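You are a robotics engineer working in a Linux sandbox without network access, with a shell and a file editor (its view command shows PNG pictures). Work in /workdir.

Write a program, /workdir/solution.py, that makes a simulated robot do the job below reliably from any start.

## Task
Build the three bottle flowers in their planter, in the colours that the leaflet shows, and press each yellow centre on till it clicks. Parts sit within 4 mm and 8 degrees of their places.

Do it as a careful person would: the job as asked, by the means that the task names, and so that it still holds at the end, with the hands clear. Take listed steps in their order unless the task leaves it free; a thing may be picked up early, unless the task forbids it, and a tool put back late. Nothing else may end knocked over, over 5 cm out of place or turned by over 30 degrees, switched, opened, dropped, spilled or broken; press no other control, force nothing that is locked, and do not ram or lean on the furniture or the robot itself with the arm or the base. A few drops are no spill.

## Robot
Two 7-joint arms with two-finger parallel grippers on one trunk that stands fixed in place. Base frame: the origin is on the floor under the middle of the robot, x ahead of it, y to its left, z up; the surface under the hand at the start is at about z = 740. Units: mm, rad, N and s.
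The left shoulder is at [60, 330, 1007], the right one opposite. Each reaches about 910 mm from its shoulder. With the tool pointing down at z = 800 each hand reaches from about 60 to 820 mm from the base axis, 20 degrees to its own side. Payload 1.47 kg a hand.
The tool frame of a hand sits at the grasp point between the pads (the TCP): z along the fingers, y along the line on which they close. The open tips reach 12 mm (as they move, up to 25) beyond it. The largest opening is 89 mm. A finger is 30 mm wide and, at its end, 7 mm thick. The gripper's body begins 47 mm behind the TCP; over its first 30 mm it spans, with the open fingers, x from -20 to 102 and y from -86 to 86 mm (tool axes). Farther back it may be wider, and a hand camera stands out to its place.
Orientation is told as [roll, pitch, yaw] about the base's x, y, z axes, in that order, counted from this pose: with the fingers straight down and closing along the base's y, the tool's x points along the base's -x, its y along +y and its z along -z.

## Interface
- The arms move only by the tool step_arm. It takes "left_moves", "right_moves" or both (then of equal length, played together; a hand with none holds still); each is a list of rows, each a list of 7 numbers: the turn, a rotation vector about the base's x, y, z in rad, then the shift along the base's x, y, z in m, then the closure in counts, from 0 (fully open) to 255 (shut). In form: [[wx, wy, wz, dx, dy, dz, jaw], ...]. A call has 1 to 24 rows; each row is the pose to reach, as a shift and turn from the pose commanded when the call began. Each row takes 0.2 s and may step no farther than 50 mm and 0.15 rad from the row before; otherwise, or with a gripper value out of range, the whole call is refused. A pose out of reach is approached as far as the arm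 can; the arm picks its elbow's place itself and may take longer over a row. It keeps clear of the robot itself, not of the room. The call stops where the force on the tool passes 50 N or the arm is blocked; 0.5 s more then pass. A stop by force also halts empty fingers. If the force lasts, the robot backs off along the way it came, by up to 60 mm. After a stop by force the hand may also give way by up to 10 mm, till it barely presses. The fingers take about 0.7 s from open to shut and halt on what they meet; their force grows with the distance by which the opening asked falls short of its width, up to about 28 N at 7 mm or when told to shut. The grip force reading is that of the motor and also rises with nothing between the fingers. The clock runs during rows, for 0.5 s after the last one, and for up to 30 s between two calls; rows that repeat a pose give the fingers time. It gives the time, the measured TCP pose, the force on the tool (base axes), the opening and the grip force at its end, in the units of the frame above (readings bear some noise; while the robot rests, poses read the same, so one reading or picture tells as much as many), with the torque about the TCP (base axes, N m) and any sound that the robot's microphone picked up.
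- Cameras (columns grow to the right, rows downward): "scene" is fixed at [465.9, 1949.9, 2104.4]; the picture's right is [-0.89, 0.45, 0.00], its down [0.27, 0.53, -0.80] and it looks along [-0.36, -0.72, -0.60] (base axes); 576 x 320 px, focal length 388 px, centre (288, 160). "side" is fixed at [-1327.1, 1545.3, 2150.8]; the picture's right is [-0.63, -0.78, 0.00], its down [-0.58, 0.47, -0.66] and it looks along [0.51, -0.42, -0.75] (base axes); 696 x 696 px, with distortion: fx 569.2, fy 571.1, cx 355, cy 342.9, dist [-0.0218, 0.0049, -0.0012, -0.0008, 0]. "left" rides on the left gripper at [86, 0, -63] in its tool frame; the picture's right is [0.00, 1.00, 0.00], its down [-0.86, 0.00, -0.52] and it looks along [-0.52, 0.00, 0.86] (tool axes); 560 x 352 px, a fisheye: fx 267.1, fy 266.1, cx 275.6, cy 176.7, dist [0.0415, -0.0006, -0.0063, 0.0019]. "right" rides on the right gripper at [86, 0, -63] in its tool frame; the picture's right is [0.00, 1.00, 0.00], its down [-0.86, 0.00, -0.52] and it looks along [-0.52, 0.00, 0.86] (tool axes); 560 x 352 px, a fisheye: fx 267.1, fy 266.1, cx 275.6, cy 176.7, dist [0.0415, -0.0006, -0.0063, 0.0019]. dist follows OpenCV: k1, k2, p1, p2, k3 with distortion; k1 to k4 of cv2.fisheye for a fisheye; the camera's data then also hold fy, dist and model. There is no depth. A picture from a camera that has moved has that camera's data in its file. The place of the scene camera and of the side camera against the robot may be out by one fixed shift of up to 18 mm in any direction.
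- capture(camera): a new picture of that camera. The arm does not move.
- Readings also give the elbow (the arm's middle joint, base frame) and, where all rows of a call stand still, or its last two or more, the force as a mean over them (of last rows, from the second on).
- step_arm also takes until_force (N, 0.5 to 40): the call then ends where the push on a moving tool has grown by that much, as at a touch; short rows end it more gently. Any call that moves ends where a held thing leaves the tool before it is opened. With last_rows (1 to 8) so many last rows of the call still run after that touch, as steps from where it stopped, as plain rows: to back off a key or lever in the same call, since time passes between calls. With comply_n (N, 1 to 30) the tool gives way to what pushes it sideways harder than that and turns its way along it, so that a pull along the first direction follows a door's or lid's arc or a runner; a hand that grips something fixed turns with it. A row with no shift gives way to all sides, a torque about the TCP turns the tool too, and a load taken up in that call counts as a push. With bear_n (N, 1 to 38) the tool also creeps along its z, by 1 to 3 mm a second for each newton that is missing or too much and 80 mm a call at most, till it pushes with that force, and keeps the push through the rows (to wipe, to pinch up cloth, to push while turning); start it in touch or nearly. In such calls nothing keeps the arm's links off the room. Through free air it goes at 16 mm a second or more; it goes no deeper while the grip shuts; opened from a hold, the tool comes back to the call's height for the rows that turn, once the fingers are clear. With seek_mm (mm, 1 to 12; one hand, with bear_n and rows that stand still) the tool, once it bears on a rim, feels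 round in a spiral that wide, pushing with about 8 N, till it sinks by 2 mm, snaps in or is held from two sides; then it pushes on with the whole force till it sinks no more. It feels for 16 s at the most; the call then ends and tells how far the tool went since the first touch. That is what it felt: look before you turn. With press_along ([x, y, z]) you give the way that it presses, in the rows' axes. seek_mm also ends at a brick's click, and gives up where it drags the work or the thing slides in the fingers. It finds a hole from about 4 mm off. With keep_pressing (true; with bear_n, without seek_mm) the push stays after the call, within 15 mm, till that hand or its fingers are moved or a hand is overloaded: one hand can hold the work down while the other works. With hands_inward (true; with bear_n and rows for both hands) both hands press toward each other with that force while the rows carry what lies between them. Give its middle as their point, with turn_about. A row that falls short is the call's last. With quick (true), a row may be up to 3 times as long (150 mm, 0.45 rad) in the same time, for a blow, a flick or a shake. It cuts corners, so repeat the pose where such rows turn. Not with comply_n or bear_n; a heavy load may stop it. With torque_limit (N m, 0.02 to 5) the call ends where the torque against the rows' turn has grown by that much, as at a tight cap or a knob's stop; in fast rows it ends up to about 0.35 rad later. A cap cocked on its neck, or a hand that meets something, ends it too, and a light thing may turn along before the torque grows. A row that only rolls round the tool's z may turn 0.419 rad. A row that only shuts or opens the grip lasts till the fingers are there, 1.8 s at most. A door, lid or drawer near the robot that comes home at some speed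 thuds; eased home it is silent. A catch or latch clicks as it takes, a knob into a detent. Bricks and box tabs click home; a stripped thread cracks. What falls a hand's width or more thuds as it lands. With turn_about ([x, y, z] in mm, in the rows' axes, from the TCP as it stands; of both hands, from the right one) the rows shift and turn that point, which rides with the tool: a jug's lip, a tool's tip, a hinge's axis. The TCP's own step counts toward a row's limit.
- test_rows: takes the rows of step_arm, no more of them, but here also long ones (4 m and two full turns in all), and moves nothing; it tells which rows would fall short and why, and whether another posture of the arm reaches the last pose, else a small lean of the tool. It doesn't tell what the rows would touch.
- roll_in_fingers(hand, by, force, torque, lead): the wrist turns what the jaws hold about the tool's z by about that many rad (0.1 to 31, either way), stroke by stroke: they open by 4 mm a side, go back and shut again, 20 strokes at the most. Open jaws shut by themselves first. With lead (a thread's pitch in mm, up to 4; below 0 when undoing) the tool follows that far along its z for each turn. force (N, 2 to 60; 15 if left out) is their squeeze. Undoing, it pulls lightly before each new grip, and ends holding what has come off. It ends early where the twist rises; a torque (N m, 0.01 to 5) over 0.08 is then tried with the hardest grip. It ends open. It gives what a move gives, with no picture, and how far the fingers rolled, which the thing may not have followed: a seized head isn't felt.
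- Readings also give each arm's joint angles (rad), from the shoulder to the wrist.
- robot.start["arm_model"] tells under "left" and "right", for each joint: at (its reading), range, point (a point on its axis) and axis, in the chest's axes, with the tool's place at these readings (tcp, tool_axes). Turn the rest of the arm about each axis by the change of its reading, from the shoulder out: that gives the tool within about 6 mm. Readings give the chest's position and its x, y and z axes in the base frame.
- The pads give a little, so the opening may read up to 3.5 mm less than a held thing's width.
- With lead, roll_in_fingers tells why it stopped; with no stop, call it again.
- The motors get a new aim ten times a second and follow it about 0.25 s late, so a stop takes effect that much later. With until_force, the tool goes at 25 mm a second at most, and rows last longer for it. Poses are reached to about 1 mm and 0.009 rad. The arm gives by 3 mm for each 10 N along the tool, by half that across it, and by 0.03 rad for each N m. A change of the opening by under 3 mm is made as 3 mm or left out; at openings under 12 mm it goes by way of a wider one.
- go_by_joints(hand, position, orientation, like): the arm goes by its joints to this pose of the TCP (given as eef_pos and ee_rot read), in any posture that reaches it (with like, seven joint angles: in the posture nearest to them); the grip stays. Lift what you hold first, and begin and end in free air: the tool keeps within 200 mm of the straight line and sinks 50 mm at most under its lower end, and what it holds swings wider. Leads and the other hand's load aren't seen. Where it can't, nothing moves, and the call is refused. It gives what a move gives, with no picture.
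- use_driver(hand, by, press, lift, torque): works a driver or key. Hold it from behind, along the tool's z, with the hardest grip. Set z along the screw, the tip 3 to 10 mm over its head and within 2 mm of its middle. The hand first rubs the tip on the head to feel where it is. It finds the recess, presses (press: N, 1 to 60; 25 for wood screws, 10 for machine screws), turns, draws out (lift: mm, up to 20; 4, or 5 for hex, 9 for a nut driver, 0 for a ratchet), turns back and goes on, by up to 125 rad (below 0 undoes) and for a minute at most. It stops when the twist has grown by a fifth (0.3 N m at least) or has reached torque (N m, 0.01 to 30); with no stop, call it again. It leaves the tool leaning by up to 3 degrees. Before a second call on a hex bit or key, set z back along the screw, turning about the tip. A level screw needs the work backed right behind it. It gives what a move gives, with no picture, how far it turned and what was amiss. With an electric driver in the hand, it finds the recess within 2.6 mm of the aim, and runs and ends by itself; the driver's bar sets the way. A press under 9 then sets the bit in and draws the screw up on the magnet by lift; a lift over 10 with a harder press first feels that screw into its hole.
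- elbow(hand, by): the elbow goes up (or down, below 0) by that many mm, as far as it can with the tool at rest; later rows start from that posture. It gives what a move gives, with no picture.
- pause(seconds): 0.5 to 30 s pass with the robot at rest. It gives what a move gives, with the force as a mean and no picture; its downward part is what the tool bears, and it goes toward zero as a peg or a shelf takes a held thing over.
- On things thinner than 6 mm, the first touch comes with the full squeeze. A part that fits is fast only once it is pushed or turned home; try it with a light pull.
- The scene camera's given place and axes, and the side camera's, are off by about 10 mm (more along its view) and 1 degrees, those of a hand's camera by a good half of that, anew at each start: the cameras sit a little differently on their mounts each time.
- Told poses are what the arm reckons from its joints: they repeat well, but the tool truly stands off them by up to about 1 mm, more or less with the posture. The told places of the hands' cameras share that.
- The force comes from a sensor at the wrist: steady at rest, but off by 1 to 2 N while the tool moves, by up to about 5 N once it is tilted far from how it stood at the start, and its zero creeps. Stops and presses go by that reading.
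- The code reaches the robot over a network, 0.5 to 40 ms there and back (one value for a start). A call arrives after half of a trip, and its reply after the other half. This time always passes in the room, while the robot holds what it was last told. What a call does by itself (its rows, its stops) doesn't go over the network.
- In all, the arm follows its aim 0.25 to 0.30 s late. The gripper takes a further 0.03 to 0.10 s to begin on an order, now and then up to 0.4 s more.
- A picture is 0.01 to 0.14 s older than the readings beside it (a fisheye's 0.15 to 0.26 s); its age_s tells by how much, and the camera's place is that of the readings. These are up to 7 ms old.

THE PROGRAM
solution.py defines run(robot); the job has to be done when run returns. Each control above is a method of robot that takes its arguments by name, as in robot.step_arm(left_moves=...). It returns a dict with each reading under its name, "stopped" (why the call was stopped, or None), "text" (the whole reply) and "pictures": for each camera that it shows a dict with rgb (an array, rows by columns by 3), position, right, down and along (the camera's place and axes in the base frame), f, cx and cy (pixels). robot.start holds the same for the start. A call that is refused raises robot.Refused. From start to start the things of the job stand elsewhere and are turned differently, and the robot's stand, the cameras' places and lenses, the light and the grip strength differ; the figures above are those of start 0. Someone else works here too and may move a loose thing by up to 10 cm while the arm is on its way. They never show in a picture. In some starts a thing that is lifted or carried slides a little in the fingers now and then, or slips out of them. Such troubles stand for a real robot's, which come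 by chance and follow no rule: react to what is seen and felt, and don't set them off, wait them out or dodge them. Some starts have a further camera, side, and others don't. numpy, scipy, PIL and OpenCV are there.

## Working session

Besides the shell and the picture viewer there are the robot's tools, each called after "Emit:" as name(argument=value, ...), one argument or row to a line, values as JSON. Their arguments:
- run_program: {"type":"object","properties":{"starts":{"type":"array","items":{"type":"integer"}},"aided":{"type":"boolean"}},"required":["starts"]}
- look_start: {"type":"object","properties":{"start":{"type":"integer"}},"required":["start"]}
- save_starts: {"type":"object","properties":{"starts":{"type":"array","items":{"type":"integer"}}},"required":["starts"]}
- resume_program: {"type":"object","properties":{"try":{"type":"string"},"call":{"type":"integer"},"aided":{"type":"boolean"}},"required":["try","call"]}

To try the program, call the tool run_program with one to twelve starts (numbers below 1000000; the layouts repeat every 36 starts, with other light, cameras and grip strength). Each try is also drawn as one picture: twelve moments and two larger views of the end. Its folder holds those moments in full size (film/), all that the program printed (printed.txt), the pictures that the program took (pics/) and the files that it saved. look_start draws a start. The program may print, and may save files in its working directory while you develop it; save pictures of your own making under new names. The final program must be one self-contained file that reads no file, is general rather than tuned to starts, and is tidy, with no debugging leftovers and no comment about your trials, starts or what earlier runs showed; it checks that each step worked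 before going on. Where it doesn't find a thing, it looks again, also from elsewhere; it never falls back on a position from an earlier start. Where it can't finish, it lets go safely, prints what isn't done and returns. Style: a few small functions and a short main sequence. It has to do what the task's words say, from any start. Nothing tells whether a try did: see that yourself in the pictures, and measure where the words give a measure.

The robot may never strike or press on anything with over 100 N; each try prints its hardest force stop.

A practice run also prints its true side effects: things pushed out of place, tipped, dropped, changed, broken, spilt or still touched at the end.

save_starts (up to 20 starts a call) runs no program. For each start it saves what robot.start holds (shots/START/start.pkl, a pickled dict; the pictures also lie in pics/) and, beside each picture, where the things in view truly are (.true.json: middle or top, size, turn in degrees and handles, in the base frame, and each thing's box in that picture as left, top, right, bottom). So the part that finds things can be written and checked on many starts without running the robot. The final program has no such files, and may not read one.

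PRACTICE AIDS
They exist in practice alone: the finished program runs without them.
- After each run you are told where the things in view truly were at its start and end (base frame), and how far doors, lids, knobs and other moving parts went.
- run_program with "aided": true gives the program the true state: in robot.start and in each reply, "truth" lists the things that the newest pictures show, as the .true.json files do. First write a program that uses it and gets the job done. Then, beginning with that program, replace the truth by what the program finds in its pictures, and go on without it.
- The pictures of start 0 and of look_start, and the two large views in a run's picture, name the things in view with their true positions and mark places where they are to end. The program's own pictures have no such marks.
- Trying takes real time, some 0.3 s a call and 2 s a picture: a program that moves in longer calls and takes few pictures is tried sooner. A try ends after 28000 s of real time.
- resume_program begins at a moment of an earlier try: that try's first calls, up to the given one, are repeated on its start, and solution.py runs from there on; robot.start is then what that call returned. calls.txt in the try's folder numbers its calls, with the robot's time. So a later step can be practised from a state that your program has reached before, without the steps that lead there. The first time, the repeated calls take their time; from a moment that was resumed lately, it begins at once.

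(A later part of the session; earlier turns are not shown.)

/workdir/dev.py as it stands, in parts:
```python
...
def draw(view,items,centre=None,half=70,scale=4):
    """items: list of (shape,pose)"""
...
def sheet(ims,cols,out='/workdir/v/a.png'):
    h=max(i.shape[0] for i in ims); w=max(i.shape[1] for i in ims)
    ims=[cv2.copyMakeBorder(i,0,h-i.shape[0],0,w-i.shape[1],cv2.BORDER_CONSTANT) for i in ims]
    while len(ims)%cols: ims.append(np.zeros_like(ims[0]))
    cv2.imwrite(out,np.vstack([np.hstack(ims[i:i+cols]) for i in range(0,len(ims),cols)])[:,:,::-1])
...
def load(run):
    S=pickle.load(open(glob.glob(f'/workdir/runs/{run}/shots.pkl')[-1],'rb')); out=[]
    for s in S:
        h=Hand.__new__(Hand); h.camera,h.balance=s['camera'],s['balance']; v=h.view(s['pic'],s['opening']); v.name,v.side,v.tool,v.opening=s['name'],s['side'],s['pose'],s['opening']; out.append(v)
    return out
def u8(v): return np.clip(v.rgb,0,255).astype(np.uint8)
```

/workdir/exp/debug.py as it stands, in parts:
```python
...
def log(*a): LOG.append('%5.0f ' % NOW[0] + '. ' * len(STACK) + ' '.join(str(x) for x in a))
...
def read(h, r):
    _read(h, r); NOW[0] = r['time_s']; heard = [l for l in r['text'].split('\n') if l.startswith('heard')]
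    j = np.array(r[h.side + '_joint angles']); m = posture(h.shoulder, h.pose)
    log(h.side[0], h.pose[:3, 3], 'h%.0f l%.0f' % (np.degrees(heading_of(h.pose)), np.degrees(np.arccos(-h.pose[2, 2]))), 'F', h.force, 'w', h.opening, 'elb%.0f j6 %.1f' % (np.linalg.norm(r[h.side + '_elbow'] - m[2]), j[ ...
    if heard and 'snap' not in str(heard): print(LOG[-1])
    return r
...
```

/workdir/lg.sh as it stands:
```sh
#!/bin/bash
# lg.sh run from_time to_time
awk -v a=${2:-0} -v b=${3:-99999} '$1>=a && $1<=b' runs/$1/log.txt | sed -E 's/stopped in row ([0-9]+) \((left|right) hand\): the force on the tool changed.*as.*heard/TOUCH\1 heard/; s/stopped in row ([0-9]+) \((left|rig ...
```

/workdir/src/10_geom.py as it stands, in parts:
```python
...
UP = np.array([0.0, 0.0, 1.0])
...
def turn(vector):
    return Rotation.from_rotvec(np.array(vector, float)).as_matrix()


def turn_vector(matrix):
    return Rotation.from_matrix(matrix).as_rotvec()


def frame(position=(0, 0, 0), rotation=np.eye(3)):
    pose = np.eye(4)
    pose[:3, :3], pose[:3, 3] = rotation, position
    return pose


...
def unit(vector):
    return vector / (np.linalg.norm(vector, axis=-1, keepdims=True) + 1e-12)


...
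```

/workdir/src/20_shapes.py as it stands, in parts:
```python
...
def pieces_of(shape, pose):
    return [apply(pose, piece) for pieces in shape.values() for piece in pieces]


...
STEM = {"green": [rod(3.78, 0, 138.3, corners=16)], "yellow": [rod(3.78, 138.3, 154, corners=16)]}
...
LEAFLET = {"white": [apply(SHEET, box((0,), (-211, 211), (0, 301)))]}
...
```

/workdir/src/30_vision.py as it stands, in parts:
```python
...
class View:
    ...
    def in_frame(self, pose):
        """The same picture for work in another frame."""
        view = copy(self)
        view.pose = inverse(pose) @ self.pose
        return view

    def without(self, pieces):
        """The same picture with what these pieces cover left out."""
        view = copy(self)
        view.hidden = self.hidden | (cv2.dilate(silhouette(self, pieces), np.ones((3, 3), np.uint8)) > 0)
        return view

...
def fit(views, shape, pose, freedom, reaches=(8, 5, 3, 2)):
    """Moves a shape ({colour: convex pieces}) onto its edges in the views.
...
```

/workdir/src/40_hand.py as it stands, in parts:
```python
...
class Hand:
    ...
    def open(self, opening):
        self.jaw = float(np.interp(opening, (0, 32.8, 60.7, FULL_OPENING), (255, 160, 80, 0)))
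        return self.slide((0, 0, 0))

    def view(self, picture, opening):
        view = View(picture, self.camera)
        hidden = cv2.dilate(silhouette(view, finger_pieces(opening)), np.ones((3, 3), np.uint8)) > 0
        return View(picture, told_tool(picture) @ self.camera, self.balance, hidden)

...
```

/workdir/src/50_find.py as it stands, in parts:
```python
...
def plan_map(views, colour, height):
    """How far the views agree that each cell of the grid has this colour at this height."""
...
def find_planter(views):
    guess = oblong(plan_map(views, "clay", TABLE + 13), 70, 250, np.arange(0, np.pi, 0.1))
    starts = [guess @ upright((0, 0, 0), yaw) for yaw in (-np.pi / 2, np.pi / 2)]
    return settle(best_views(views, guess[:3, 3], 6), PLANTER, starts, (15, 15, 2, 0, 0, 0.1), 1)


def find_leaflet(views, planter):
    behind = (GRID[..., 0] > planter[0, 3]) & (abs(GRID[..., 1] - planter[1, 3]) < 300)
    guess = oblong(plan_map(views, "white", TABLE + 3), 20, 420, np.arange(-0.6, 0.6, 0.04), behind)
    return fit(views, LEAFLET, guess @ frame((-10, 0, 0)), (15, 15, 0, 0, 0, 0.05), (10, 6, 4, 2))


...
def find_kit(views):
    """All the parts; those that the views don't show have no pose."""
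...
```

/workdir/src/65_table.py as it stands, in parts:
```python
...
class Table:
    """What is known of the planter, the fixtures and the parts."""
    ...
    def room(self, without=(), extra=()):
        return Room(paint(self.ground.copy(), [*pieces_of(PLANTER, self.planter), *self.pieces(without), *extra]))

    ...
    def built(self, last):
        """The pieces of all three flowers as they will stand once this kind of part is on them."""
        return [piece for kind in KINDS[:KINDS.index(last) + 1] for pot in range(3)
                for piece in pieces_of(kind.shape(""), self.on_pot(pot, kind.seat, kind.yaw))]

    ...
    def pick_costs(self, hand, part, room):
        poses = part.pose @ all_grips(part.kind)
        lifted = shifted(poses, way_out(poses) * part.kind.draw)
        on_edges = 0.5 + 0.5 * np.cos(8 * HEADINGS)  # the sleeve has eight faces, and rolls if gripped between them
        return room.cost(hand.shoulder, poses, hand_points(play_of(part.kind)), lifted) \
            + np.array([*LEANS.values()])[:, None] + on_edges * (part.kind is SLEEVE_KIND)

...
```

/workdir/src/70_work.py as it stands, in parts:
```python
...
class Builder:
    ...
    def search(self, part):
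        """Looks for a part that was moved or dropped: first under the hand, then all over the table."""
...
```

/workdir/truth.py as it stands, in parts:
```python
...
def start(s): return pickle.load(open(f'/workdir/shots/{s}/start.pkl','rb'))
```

View /workdir/runs/014_start42/film.png

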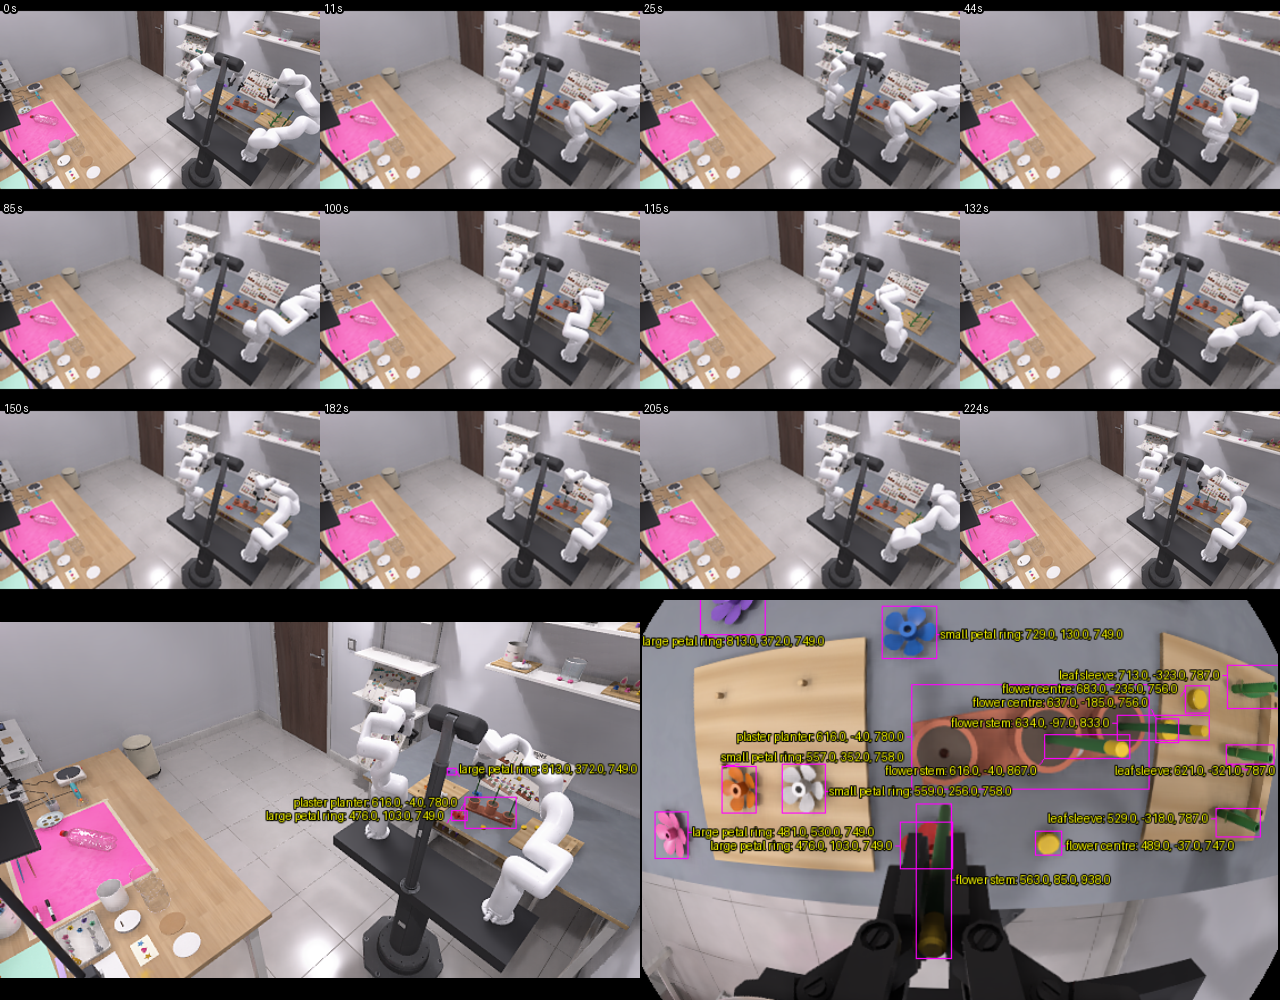

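```bash
cd /workdir
python3 - <<'P'
import re,glob,numpy as np
for d in sorted(glob.glob('runs/014*')):
    try: L=open(d+'/log.txt').read().split('\n')
    except: continue
    out=[]
    for i,l in enumerate(L):
        m=re.search(r"^ *(\d+) .*settle \[(.*?)\] \[(.*?)\] ax\[(.*?)\] yaw (-?\d+) d \[(.*?)\] share (.*)",l)
        if m and abs(float(m[3].split()[2]))<300:
            dd=np.array(m[6].split(),float); old=float(L[i+1].split()[-1]) if 'fit' in L[i+1] else 0
            if np.linalg.norm(dd)>1.5 and float(m[7])>old+.08 and float(m[7])>.45: out.append(f"{m[1]} {m[2].replace(chr(39),'')[:8]} {dd} {old}>{m[7]}")
    print(d[-2:],'; '.join(out))
P
grep -E " r \[" runs/014_start42/log.txt | awk '{t=$1; match($0,/elb[0-9]+/); e=substr($0,RSTART+3,RLENGTH-3); match($0,/\[[^]]*\] h-?[0-9]+ l[0-9]+/); if (e+0>40) print t, substr($0,RSTART,RLENGTH), e}' | tr -s ' ' | tr '\n' ';'; for r in runs/01[34]*; do echo -n "${r: -2}:$(grep -oE 'elb[0-9]+' $r/log.txt 2>/dev/null| cut -c4- | tail -n +40| sort -n | tail -1) "; done
```

```text
40 79 green, y [-1.3 -1.7  4.7] 0.23>0.73; 85 green, y [-5.   0.9  2.1] 0.55>0.79; 336 green [ 0.7 -0.1 -1.8] 0.27>0.69; 502 purple [ 1.5 -0.  -1.1] 0.51>0.88
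42 
45 94 green, y [-3.   0.1  2.5] 0.55>0.64; 159 green, y [-1.3 -0.5 -0.7] 0.6>0.78; 207 green, y [-3.   0.1  2.4] 0.73>0.84; 211 green, y [-12.9   0.7  -6.8] 0.6>0.69; 252 green, y [12.4 -0.7  7.3] 0.7>0.79
48 
49 282 green [ 1.4  0.5 -1.3] 0.27>0.82
51 147 green, y [-0.3 -1.6  0.2] 0.14>0.83; 276 green [-0.5 -0.2 -1.8] 0.66>0.82
52 299 green [-1.3  0.9 -3.2] 0.59>0.70; 302 green [1.9 0.2 1.4] 0.59>0.78; 597 blue [ 0.6 -1.  -1.5] 0.25>0.94
53 281 green [-1.5 -0.1 -0.8] 0.65>0.79; 334 green [-1.6  0.2 -0.5] 0.59>0.78; 700 yellow [1.7 0.1 0.3] 0.35>0.90
55 106 green, y [-1.9  0.1 -0.2] 0.68>0.80; 367 red [-2.7 -0.9 -0.6] 0.18>0.88; 413 purple [ 0.3  0.8 -1.5] 0.28>0.86; 453 pink [-0.9 -0.   1.4] 0.68>0.90; 622 yellow [0.2 0.2 1.7] 0.16>0.85; 668 yellow [-0.1  0.2  1.6] 0.24>0.83; 715 yellow [-2.4 -0.1  2.8] 0.44>0.77
0 [ 430.7 -254.8 1106.6] h-180 l0 205;6 [ 430.5 -254.9 1100.2] h-180 l0 207;54 [ 379.2 -480.4 1100.2] h-17 l6 83;87 [ 379.3 -480.2 1100.1] h-17 l6 83;108 [487.1 -38.4 800.8] h-30 l26 116;112 [486.8 -37.9 771.1] h-30 l26 124;114 [486.8 -37.9 771.1] h-30 l26 124;115 [486.8 -38.3 812.6] h-30 l26 111;118 [486.9 -38.3 812.5] h-30 l26 112;122 [ 537. -345.2 1005. ] h-50 l17 148;124 [ 532.3 -401.2 964.9] h-50 l17 168;126 [ 533.2 -401.8 944.1] h-50 l17 166;132 [ 533.2 -401.4 881.1] h-50 l17 166;133 [ 533.2 -401.4 881.1] h-50 l17 166;136 [ 533.3 -401.6 921.2] h-50 l17 164;140 [ 577.1 -111.3 946.9] h-31 l18 125;142 [589.4 -82.9 932.1] h-31 l18 130;144 [632.8 -98.7 929.9] h-31 l17 129;146 [632.7 -98.3 923.5] h-31 l17 131;150 [632.8 -98.4 910.7] h-31 l17 132;152 [633.2 -97.9 897.9] h-31 l17 134;154 [633.5 -97.9 888.9] h-31 l17 136;155 [633.5 -97.9 888.9] h-31 l17 136;158 [633.6 -97.7 966.5] h-31 l17 125;160 [633.3 -97.6 966.7] h-31 l17 125;163 [ 687.4 -353.3 1004.4] h-31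 l17 130;165 [ 701.5 -407.3 963.3] h-30 l17 138;167 [ 702.7 -407. 944.5] h-30 l17 141;172 [ 703.2 -406.2 882.5] h-30 l17 150;174 [ 703.2 -406.2 882.5] h-30 l17 150;176 [ 703.6 -406.5 922.8] h-30 l17 143;180 [562.6 -24.2 983.3] h-26 l17 126;182 [571.4 4.2 968.1] h-26 l17 126;184 [615.9 -5.5 964.6] h-26 l17 120;186 [615.9 -6.1 957.6] h-26 l17 122;190 [616. -5.8 946.2] h-26 l17 124;191 [616. -5.7 931.7] h-26 l17 126;194 [616.1 -5.9 923.3] h-26 l17 125;195 [616.1 -5.9 923.3] h-26 l17 125;198 [ 616. -5.2 1001.7] h-26 l17 111;200 [ 615.8 -5.6 1001.5] h-26 l17 111;203 [ 612.3 -348.5 1004. ] h-40 l17 126;205 [ 617. -404.4 964.5] h-40 l17 137;207 [ 617.8 -403.8 943.5] h-41 l17 140;212 [ 618.6 -404.8 881.2] h-41 l17 149;214 [ 618.7 -404.8 881.3] h-41 l17 149;216 [ 618.4 -404.7 921. ] h-41 l17 143;221 [562.8 84.3 988. ] h1 l17 186;222 [562.9 84. 988.5] h1 l17 187;222 [563.7 82.8 993.2] h1 l17 179;224 [563.5 83.1 993.4] h1 l17 179;37:234 38:334 41:301 43:224 44:109 46:273 40:143 42:187 45:42 47: 48: 49:219 50: 51:206 52:179 53:172 54: 55:299 
```

```bash
cd /workdir && cat > held.py <<'E'
# collects (view in tool frame, kinematic held) for held parts of a kind
exec(open('dev.py').read())
import re
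def collect(runs,kindname):
    out=[]
    for d in sorted(sum((glob.glob(f'runs/{a}*') for a in runs),[])):
        try: L=open(d+'/log.txt').read().split('\n')
        except: continue
        S=pickle.load(open(d+'/shots.pkl','rb')); cur=None
        for l in L:
            m=re.match(r' *(\d+) ((?:\. )*)(.*)',l)
            if not m: continue
            txt=m[3]; w=txt.split()
            if w[0]=='fetch': cur=dict(run=d[-2:],t=m[1],colour=w[1],views=[],held=None) if w[2]==kindname else None
            if cur is None: continue
            if w[0]=='pic': k=int(w[1])
            if w[0]=='settle' and 'yaw' not in cur: cur['yaw']=np.radians(float(re.search(r'yaw (-?\d+)',txt)[1]))
            g=re.search(r"\] \[(.*?)\] ax.* d \[(.*?)\]",txt)
            if g and abs(float(g[1].split()[2]))<300:
                s=S[k]
                if cur['held'] is None:
                    cur['held']=frame(np.array(g[1].split(),float)-np.array(g[2].split(),float),s['pose'][:3,:3].T@turn(UP*cur['yaw'])); out.append(cur)
                if not cur['views'] or cur['views'][-1].k!=k:
                    h=Hand.__new__(Hand); h.camera,h.balance=s['camera'],s['balance']; v=h.view(s['pic'],s['opening']).in_frame(s['pose']); v.k=k; v.tool=s['pose']; v.rgb=v.rgb.astype(np.float16); cur['views'].append(v)
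            if w[0]=='let_go': cur=None
    return out
def f32(v): v=copy(v); v.rgb=np.float32(v.rgb); v.maps={}; return v
E
python3 - <<'P'
exec(open('held.py').read())
C=collect(['013_start3','013_start41','014_start4','014_start5'],'stem'); print(len(C))
ims=[]
for c in C:
    if (c['run'],c['t']) in(('45','175'),('40','57'),('37','79')):
        for v in c['views'][:4]:
            v=f32(v); ims.append(cv2.resize(draw(v,[(STEM,c['held'])],None,scale=3)[150*3:345*3,240*3:312*3],None,fx=.55,fy=.9) if 0 else draw(v,[(STEM,c['held'])],None,scale=3)[160*3:345*3,255*3:297*3])
sheet(ims,12)
for c in C:
    row=[]
    for v in c['views'][:4]:
        v=f32(v); p,s=fit([v],STEM,c['held'],(2.5,.5,2.5,.02,.08,0),(6,4,2.5,2)); d=(p-c['held'])[:3,3]; ray=unit(c['held'][:3,3]-v.pose[:3,3]); acr=np.cross([0,1,0],ray)
        row.append('%5.1f %4.1f %4.1f %4.1f %.2f'%(d@ray,d@acr,d[1],np.degrees(turn_vector(p[:3,:3]@c['held'][:3,:3].T)[1]),s))
    print(c['run'],c['t'].rjust(3),' |'.join(row))
P
```

```text
33
37  79   0.4 -1.1  0.2 -0.3 0.80 |  0.4 -0.9  0.2 -0.2 0.84 |  0.4 -0.9  0.2 -0.2 0.82 |  0.7 -1.1  0.2 -0.2 0.70
37 147  -0.3 -0.0 -0.2  0.1 0.82 | -0.0 -1.2 -0.3 -0.3 0.84 |  0.1 -1.1 -0.3 -0.3 0.84 |  0.4 -1.3 -0.5 -0.3 0.69
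37 189   0.7 -0.1  0.4  0.3 0.74 |  0.9 -1.2  0.2 -0.3 0.79 |  1.0 -1.3  0.3 -0.3 0.80 |  0.4 -1.1 -0.2 -0.3 0.69
38 113   0.6  1.6 -0.2  0.9 0.66 |  0.5 -0.9 -0.6 -0.4 0.63 |  0.5 -0.8 -0.3 -0.3 0.59 |  0.8 -0.9 -1.1 -0.1 0.66
38 155   0.6 -0.3  0.2 -0.2 0.72 |  0.7 -0.6  0.3 -0.5 0.72 |  0.6 -0.6  0.2 -0.4 0.73 |  0.5 -0.6 -0.3 -0.3 0.63
38 200   0.7 -0.2  0.5 -0.3 0.76 |  0.8 -0.3  0.6 -0.3 0.79 |  0.7 -0.2  0.6 -0.3 0.79 |  0.5 -0.5 -0.0 -0.5 0.77
41  80  -0.2 -0.6  1.0 -0.2 0.73 | -0.4 -0.6  1.1 -0.2 0.72 | -0.3 -0.5  1.1 -0.2 0.73 | -0.3 -0.7  0.3 -0.3 0.67
41 123   0.4 -1.2  0.1 -0.5 0.79 | -0.1 -0.6  0.1 -0.3 0.80 | -0.1 -0.8  0.3  0.2 0.78 | -0.3 -0.7 -0.0 -0.4 0.72
41 166   0.0 -0.9 -0.1 -0.3 0.83 |  0.1 -1.1  0.0 -0.3 0.82 | -0.0 -1.1  0.1 -0.4 0.82 | -0.5 -0.8 -0.3 -0.4 0.77
40  57   0.9 -0.9 -1.4  0.2 0.60 |  0.8 -1.3 -1.3 -0.0 0.51 |  1.0 -1.3 -1.2  0.1 0.69 |  0.8 -1.4 -1.7  0.1 0.64
40 111   1.5 -0.4 -1.0  0.5 0.67 |  1.4 -0.3 -0.8  0.5 0.78 |  1.4 -0.2 -0.9  0.5 0.76 |  0.8 -0.2 -1.4  0.4 0.68
40 161   1.5  0.2 -0.7  0.2 0.74 |  1.4  0.4 -0.5  0.4 0.77 |  1.4  0.3 -0.6  0.3 0.75 |  1.1  0.5 -1.1  0.3 0.68
42 115   0.5  0.3 -0.6 -0.1 0.84 |  0.6 -0.3 -0.8 -0.4 0.85 |  0.6 -0.4 -0.8 -0.4 0.86 |  1.2 -0.7 -0.8 -0.4 0.76
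42 158   0.0  0.6 -0.3  0.1 0.85 |  0.3 -0.9 -0.5 -0.6 0.84 |  0.2 -1.0 -0.5 -0.7 0.85 |  0.4 -0.5 -0.4 -0.4 0.69
42 198   0.4  0.2 -0.2  0.2 0.85
45  56   0.2  0.2 -0.7  0.2 0.78 |  0.3 -0.9 -0.5 -0.4 0.79 |  0.1 -0.7 -0.5 -0.2 0.82 |  0.4 -0.7 -0.6 -0.2 0.59
45 124  -0.3  0.1 -0.2  0.4 0.81 | -0.4 -1.0 -0.2 -0.1 0.82 | -0.4 -1.1 -0.1 -0.1 0.81 | -0.4 -1.1 -0.7 -0.2 0.78
45 175   0.3 -0.7 -0.1 -0.4 0.78 |  0.5 -0.8  0.0 -0.5 0.81 |  0.6 -0.8 -0.0 -0.4 0.80 |  0.6 -1.0 -0.4 -0.5 0.55
49  86  -0.2 -0.1 -0.7  0.1 0.80 |  0.1 -0.8 -0.7 -0.1 0.79 |  0.3 -0.8 -0.6 -0.3 0.80 |  0.3 -1.0 -1.0 -0.3 0.63
49 127  -0.1 -1.3  0.4 -0.6 0.82 |  0.3 -1.3  0.6 -0.4 0.81 |  0.4 -1.4  0.6 -0.5 0.81 |  0.7 -1.2  0.3 -0.6 0.58
49 169   0.1 -0.7  0.5 -0.2 0.79 |  0.5 -1.6  0.6 -0.6 0.77 |  0.5 -1.6  0.6 -0.6 0.78 |  0.5 -1.8  0.4 -0.7 0.59
51  86  -0.1 -0.5  0.5 -0.3 0.77 |  0.0 -0.7  0.8 -0.0 0.76 | -0.1 -0.8  0.6 -0.4 0.76 | -0.4 -0.2  0.5  0.2 0.66
51 128   0.3  0.1 -1.6 -0.2 0.84 |  0.4 -0.3 -1.6 -0.1 0.82 |  0.3 -0.4 -1.6 -0.4 0.84 |  0.0 -0.0 -1.5 -0.3 0.76
51 169  -0.2 -0.8 -0.2 -0.0 0.84 | -0.3 -0.4 -0.1  0.2 0.91 | -0.4 -0.3 -0.1  0.2 0.90 | -0.5 -0.7 -0.9 -0.0 0.80
52  58   0.1 -1.1  0.4 -0.3 0.83 |  0.4 -1.4  0.6 -0.3 0.82 |  0.4 -1.5  0.5 -0.4 0.82 |  0.6 -1.5  0.3 -0.4 0.69
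52 111  -1.0 -1.2 -0.2  0.3 0.88 |  0.2 -1.2 -0.1 -0.3 0.81 |  0.3 -1.3 -0.1 -0.3 0.83 |  0.5 -1.1 -0.1 -0.2 0.67
52 164   0.5 -1.1 -0.1 -0.5 0.83 |  0.8 -1.2  0.1 -0.6 0.83 |  0.7 -1.2 -0.0 -0.6 0.84 |  0.1 -1.0 -0.5 -0.6 0.79
53  57  -0.4 -0.4 -0.7 -0.3 0.85 | -0.3 -0.5 -0.6 -0.2 0.85 | -0.3 -0.5 -0.7 -0.2 0.84 | -0.3 -0.4 -1.2 -0.2 0.75
53 107  -0.3 -0.4 -0.6 -0.4 0.83 |  0.1 -0.5 -0.5 -0.3 0.84 | -0.1 -0.5 -0.6 -0.4 0.85 | -0.0 -0.2 -1.2 -0.2 0.75
53 156  -0.1 -0.4 -0.9 -0.3 0.84 |  0.0 -0.9 -0.9 -0.5 0.84 | -0.0 -0.9 -1.0 -0.5 0.85 |  0.1 -0.5 -1.5 -0.3 0.74
55  87   0.8 -1.6  0.1 -0.7 0.79 |  0.8 -1.3  0.1 -0.7 0.82 |  0.8 -1.3  0.1 -0.7 0.81 |  0.2 -1.4 -0.5 -0.8 0.75
55 129   0.3 -0.6  0.7 -0.4 0.82 |  0.4 -0.6  0.8 -0.3 0.82 |  0.2 -0.6  0.8 -0.4 0.83 | -0.2 -0.7  0.2 -0.5 0.74
55 171   0.8 -1.3 -0.5 -0.1 0.73 |  0.7 -1.3 -0.3 -0.1 0.76 |  0.8 -1.4 -0.3 -0.2 0.77 |  0.6 -1.3 -0.5  0.0 0.71
```

View /workdir/v/a.png

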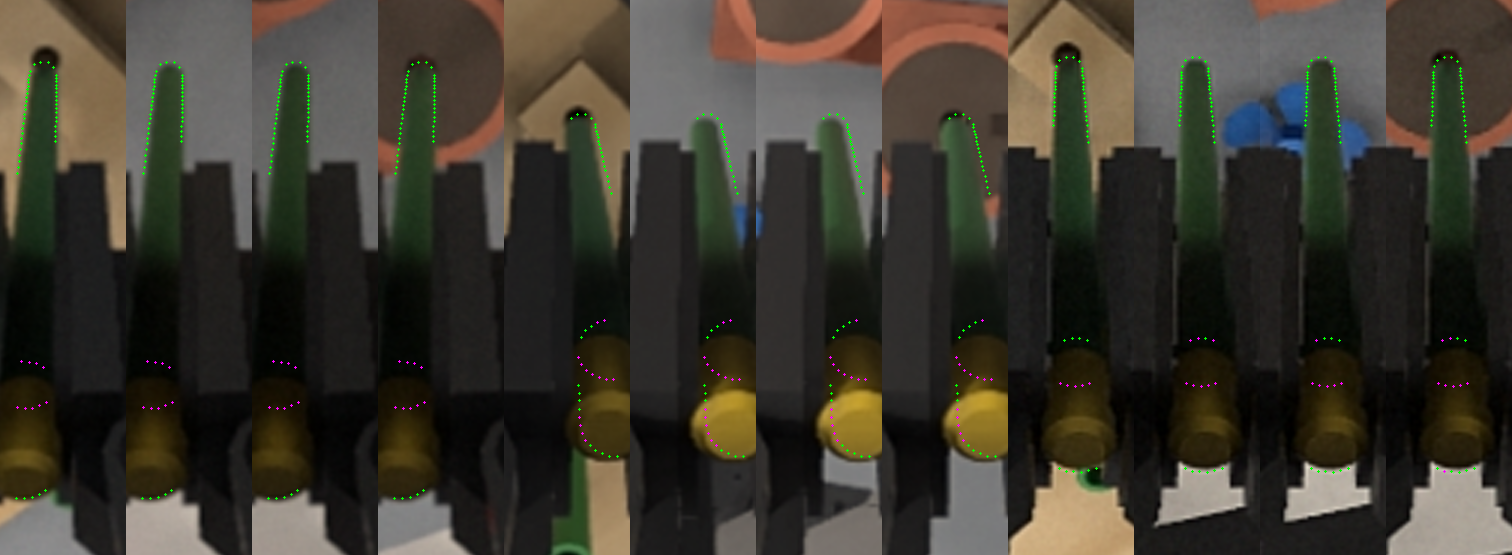

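```bash
cd /workdir && ./lg.sh 014_start40 645 672 | grep -vE "fit" | cut -c1-110 | head -24; ./lg.sh 014_start51 318 336 | grep -E "pic|settle"; ./lg.sh 014_start45 269 277 | grep -E "pic|settle"; python3 - <<'P'
exec(open('dev.py').read())
ims=[]
for r,n in(('014_start40',(0,2)),('014_start51',(0,1)),('014_start45',(0,1))):
    V=load(r); k=[i for i,v in enumerate(V) if v.name=='search'][0]
    ims+=[u8(V[k+j]) for j in n]
sheet(ims,2)
P
```

```text
 645 l [688.2 235.1 810.2] h-48 l18 F [-0.7 -0.2 -0.2] w 26.9 
 648 l [688.9 234.5 787.7] h-48 l18 F [-0.6 -0.1 0.4] w 26.9 
 650 l [688.8 234.5 787.7] h-48 l18 F [-0.8 0. 0.] w 17.2 
 652 l [689.2 235.4 817.8] h-48 l18 F [-0.7 0. -0.3] w 17.2 
 652 pic 93
 652 settle ['orange'] [-12.1 0. 35.3] ax[0.3 -0. -0.9] yaw -127 d [-0.5 0.2 0.4] share 0.90
 652 put_on 2
 652 bring 2
 654 l [689.2 235.6 967.] h-48 l18 F [-0.8 0. 0.3] w 0.0 stopped in row 5 (left hand): the held thing left the
 656 l [689.2 235.4 967.] h-48 l18 F [-0.7 -0.1 0.1] w 0.0 
 656 SETBACK the orange small ring is not in the fingers
 656 SETBACK the orange small ring is not in the fingers
 656 SETBACK the orange small ring is not in the fingers
 656 search orange small ring
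 659 l [629.7 295.1 1030.] h0 l29 F [-0.4 -0.3 0.] w 0.0 
 659 pic 94
 662 l [688.8 175.7 1030.4] h0 l29 F [-0.6 0.3 0.] w 0.0 
 662 pic 95
 662 settle ['orange'] [606.5 191.8 742.1] ax[0.6 2.] yaw -8 d [1.5 1.8 0.1] share 0.83
 662 add small ring
 662 fetch orange small ring
 665 l [688.7 175.4 1030.5] h0 l29 F [-0.6 0.2 0.] w 26.9 
 665 inspect orange small ring
 669 l [549.5 198.1 862.5] h40 l16 F [-0.7 0. 0.1] w 26.9 
 318 pic 51
 318 settle ['green'] [-27.3 0.5 83.] ax[0.4 0. -0.9] yaw 156 d [-1.2 -0.3 -0.6] share 0.73
 325 pic 52
 328 pic 53
 328 settle ['green'] [478. -336. 756.] ax[1. -0.2 -0.1] yaw -99 d [-69.5 14. 14.] share 0.57
 328 settle ['green'] [477.7 -334.8 758.2] ax[1. -0.2 -0.1] yaw -100 d [-7.3 2.7 16.2] share 0.61
 328 settle ['green'] [477.9 -334.8 758.2] ax[1. -0.2 -0.1] yaw -101 d [-42.1 -17.3 16.2] share 0.61
 328 settle ['green'] [400. -227.5 742.] ax[0. 0.] yaw 0 d [0. 0. 0.] share 0.00
 328 settle ['green'] [377.5 -112.5 742.] ax[0. 0.] yaw 0 d [0. 0. 0.] share 0.00
 269 pic 39
 269 settle ['green', 'yellow'] [524.2 92.1 770.4] ax[0. 0.1] yaw 31 d [0.1 0.6 0.] share 0.13
 272 pic 40
 276 pic 41
 276 settle ['green', 'yellow'] [439.5 138. 748.9] ax[0.8 -0.6 -0.] yaw 51 d [-63. 50.5 6.9] share 0.33
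 276 settle ['green', 'yellow'] [412.5 155. 742.] ax[0. 0.] yaw 0 d [0. 0. 0.] share 0.00
 276 settle ['green', 'yellow'] [465. 117.5 742.] ax[0. 0.] yaw 0 d [0. 0. 0.] share 0.00
 276 settle ['green', 'yellow'] [411.1 157.5 751.] ax[0.8 -0.6 -0.1] yaw 52 d [-78.9 45. 9.] share 0.45
```

View /workdir/v/a.png

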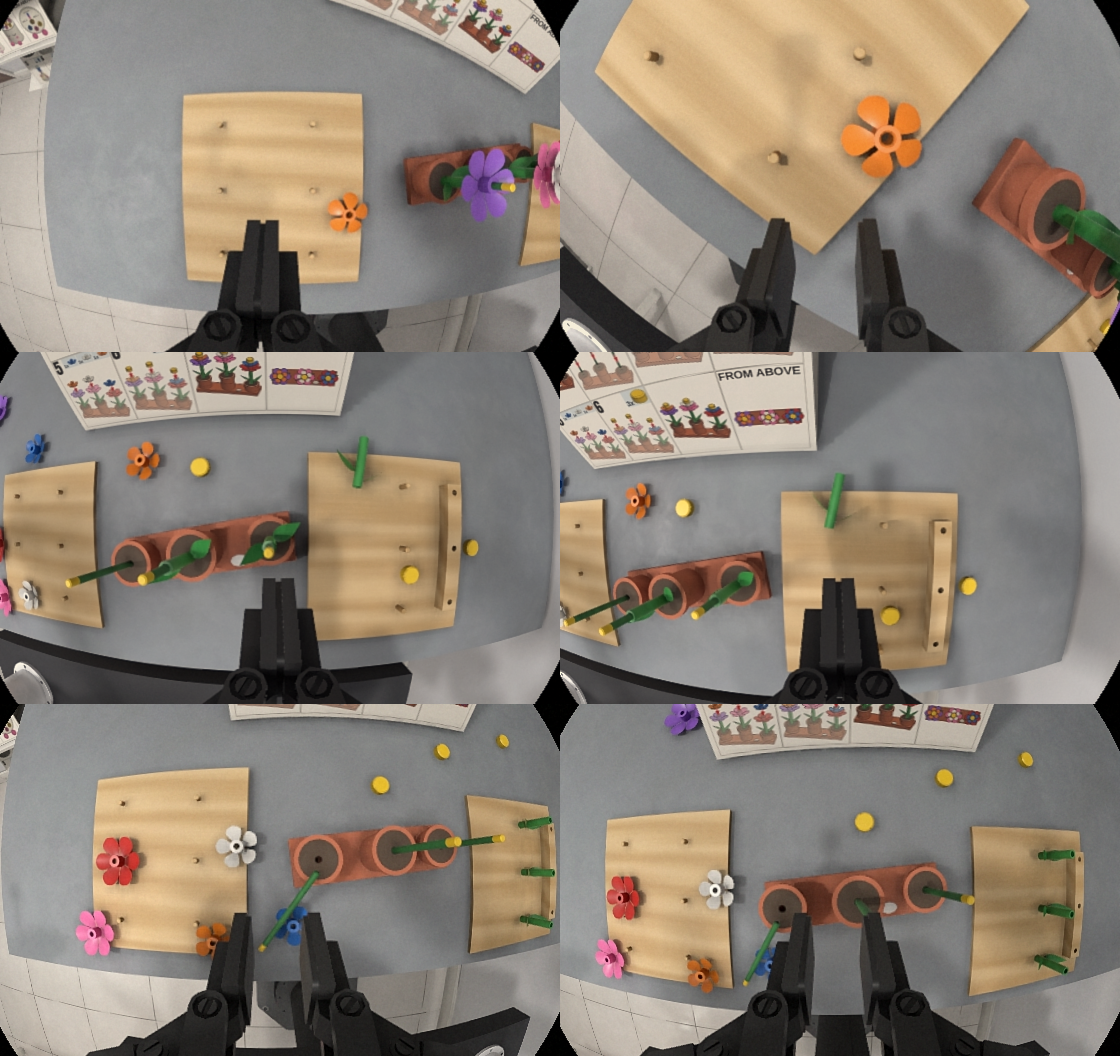

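```bash
cd /workdir
python3 - <<'P'
exec(open('dev.py').read())
import time,resource
st=pickle.load(open('shots/0/start.pkl','rb'))
for s in('left','right'): print([np.round(j['range'],2).tolist() for j in st['arm_model'][s]['joints']] if 'joints' in st['arm_model'][s] else st['arm_model'][s].keys())
V=load('014_start48'); t=time.time()
planter,_=find_planter(V); leaflet,_=find_leaflet(V,planter); B=[v.without(pieces_of(LEAFLET,leaflet)) for v in V]; parts=find_kit(B)
T=Table(planter,leaflet,plan_map(B,'wood',749),parts); print(time.time()-t, resource.getrusage(0).ru_maxrss/1e3)
pickle.dump((planter,leaflet,T.wood,[p.pose for p in parts]),open('v/t48.pkl','wb'))
H=[Hand(type('R',(),{'start':st}),s) for s in('left','right')]
for p in parts[-3:]:
    later=T.room([o for o in parts if o is p or o.height>50],T.built(p.kind))
    print(p.pose[:3,3],np.degrees(p.pose[:2,2]),[round(T.pick_costs(h,p,r).min(),1) for r in(T.room([p]),later) for h in H])
im=np.uint8(np.clip((T.room().levels[0]-740)*6,0,255))[::-1,::-1]; cv2.imwrite('v/a.png',im[100:,250:].repeat(2,0).repeat(2,1))
P
```

```text
dict_keys(['at', 'range', 'point', 'axis', 'slides', 'tcp', 'tool_axes'])
dict_keys(['at', 'range', 'point', 'axis', 'slides', 'tcp', 'tool_axes'])
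31.053125619888306 529.084
[ 367.22 -372.84  748.16] [-25.23  -1.71] [np.float64(101.5), np.float64(101.5), np.float64(101.5), np.float64(101.5)]
[ 344.61 -482.94  742.53] [0.51 0.74] [np.float64(105.1), np.float64(2.2), np.float64(105.1), np.float64(2.2)]
[671.83 -19.2  744.59] [-6.43  1.37] [np.float64(0.0), np.float64(0.0), np.float64(0.8), np.float64(0.7)]
```

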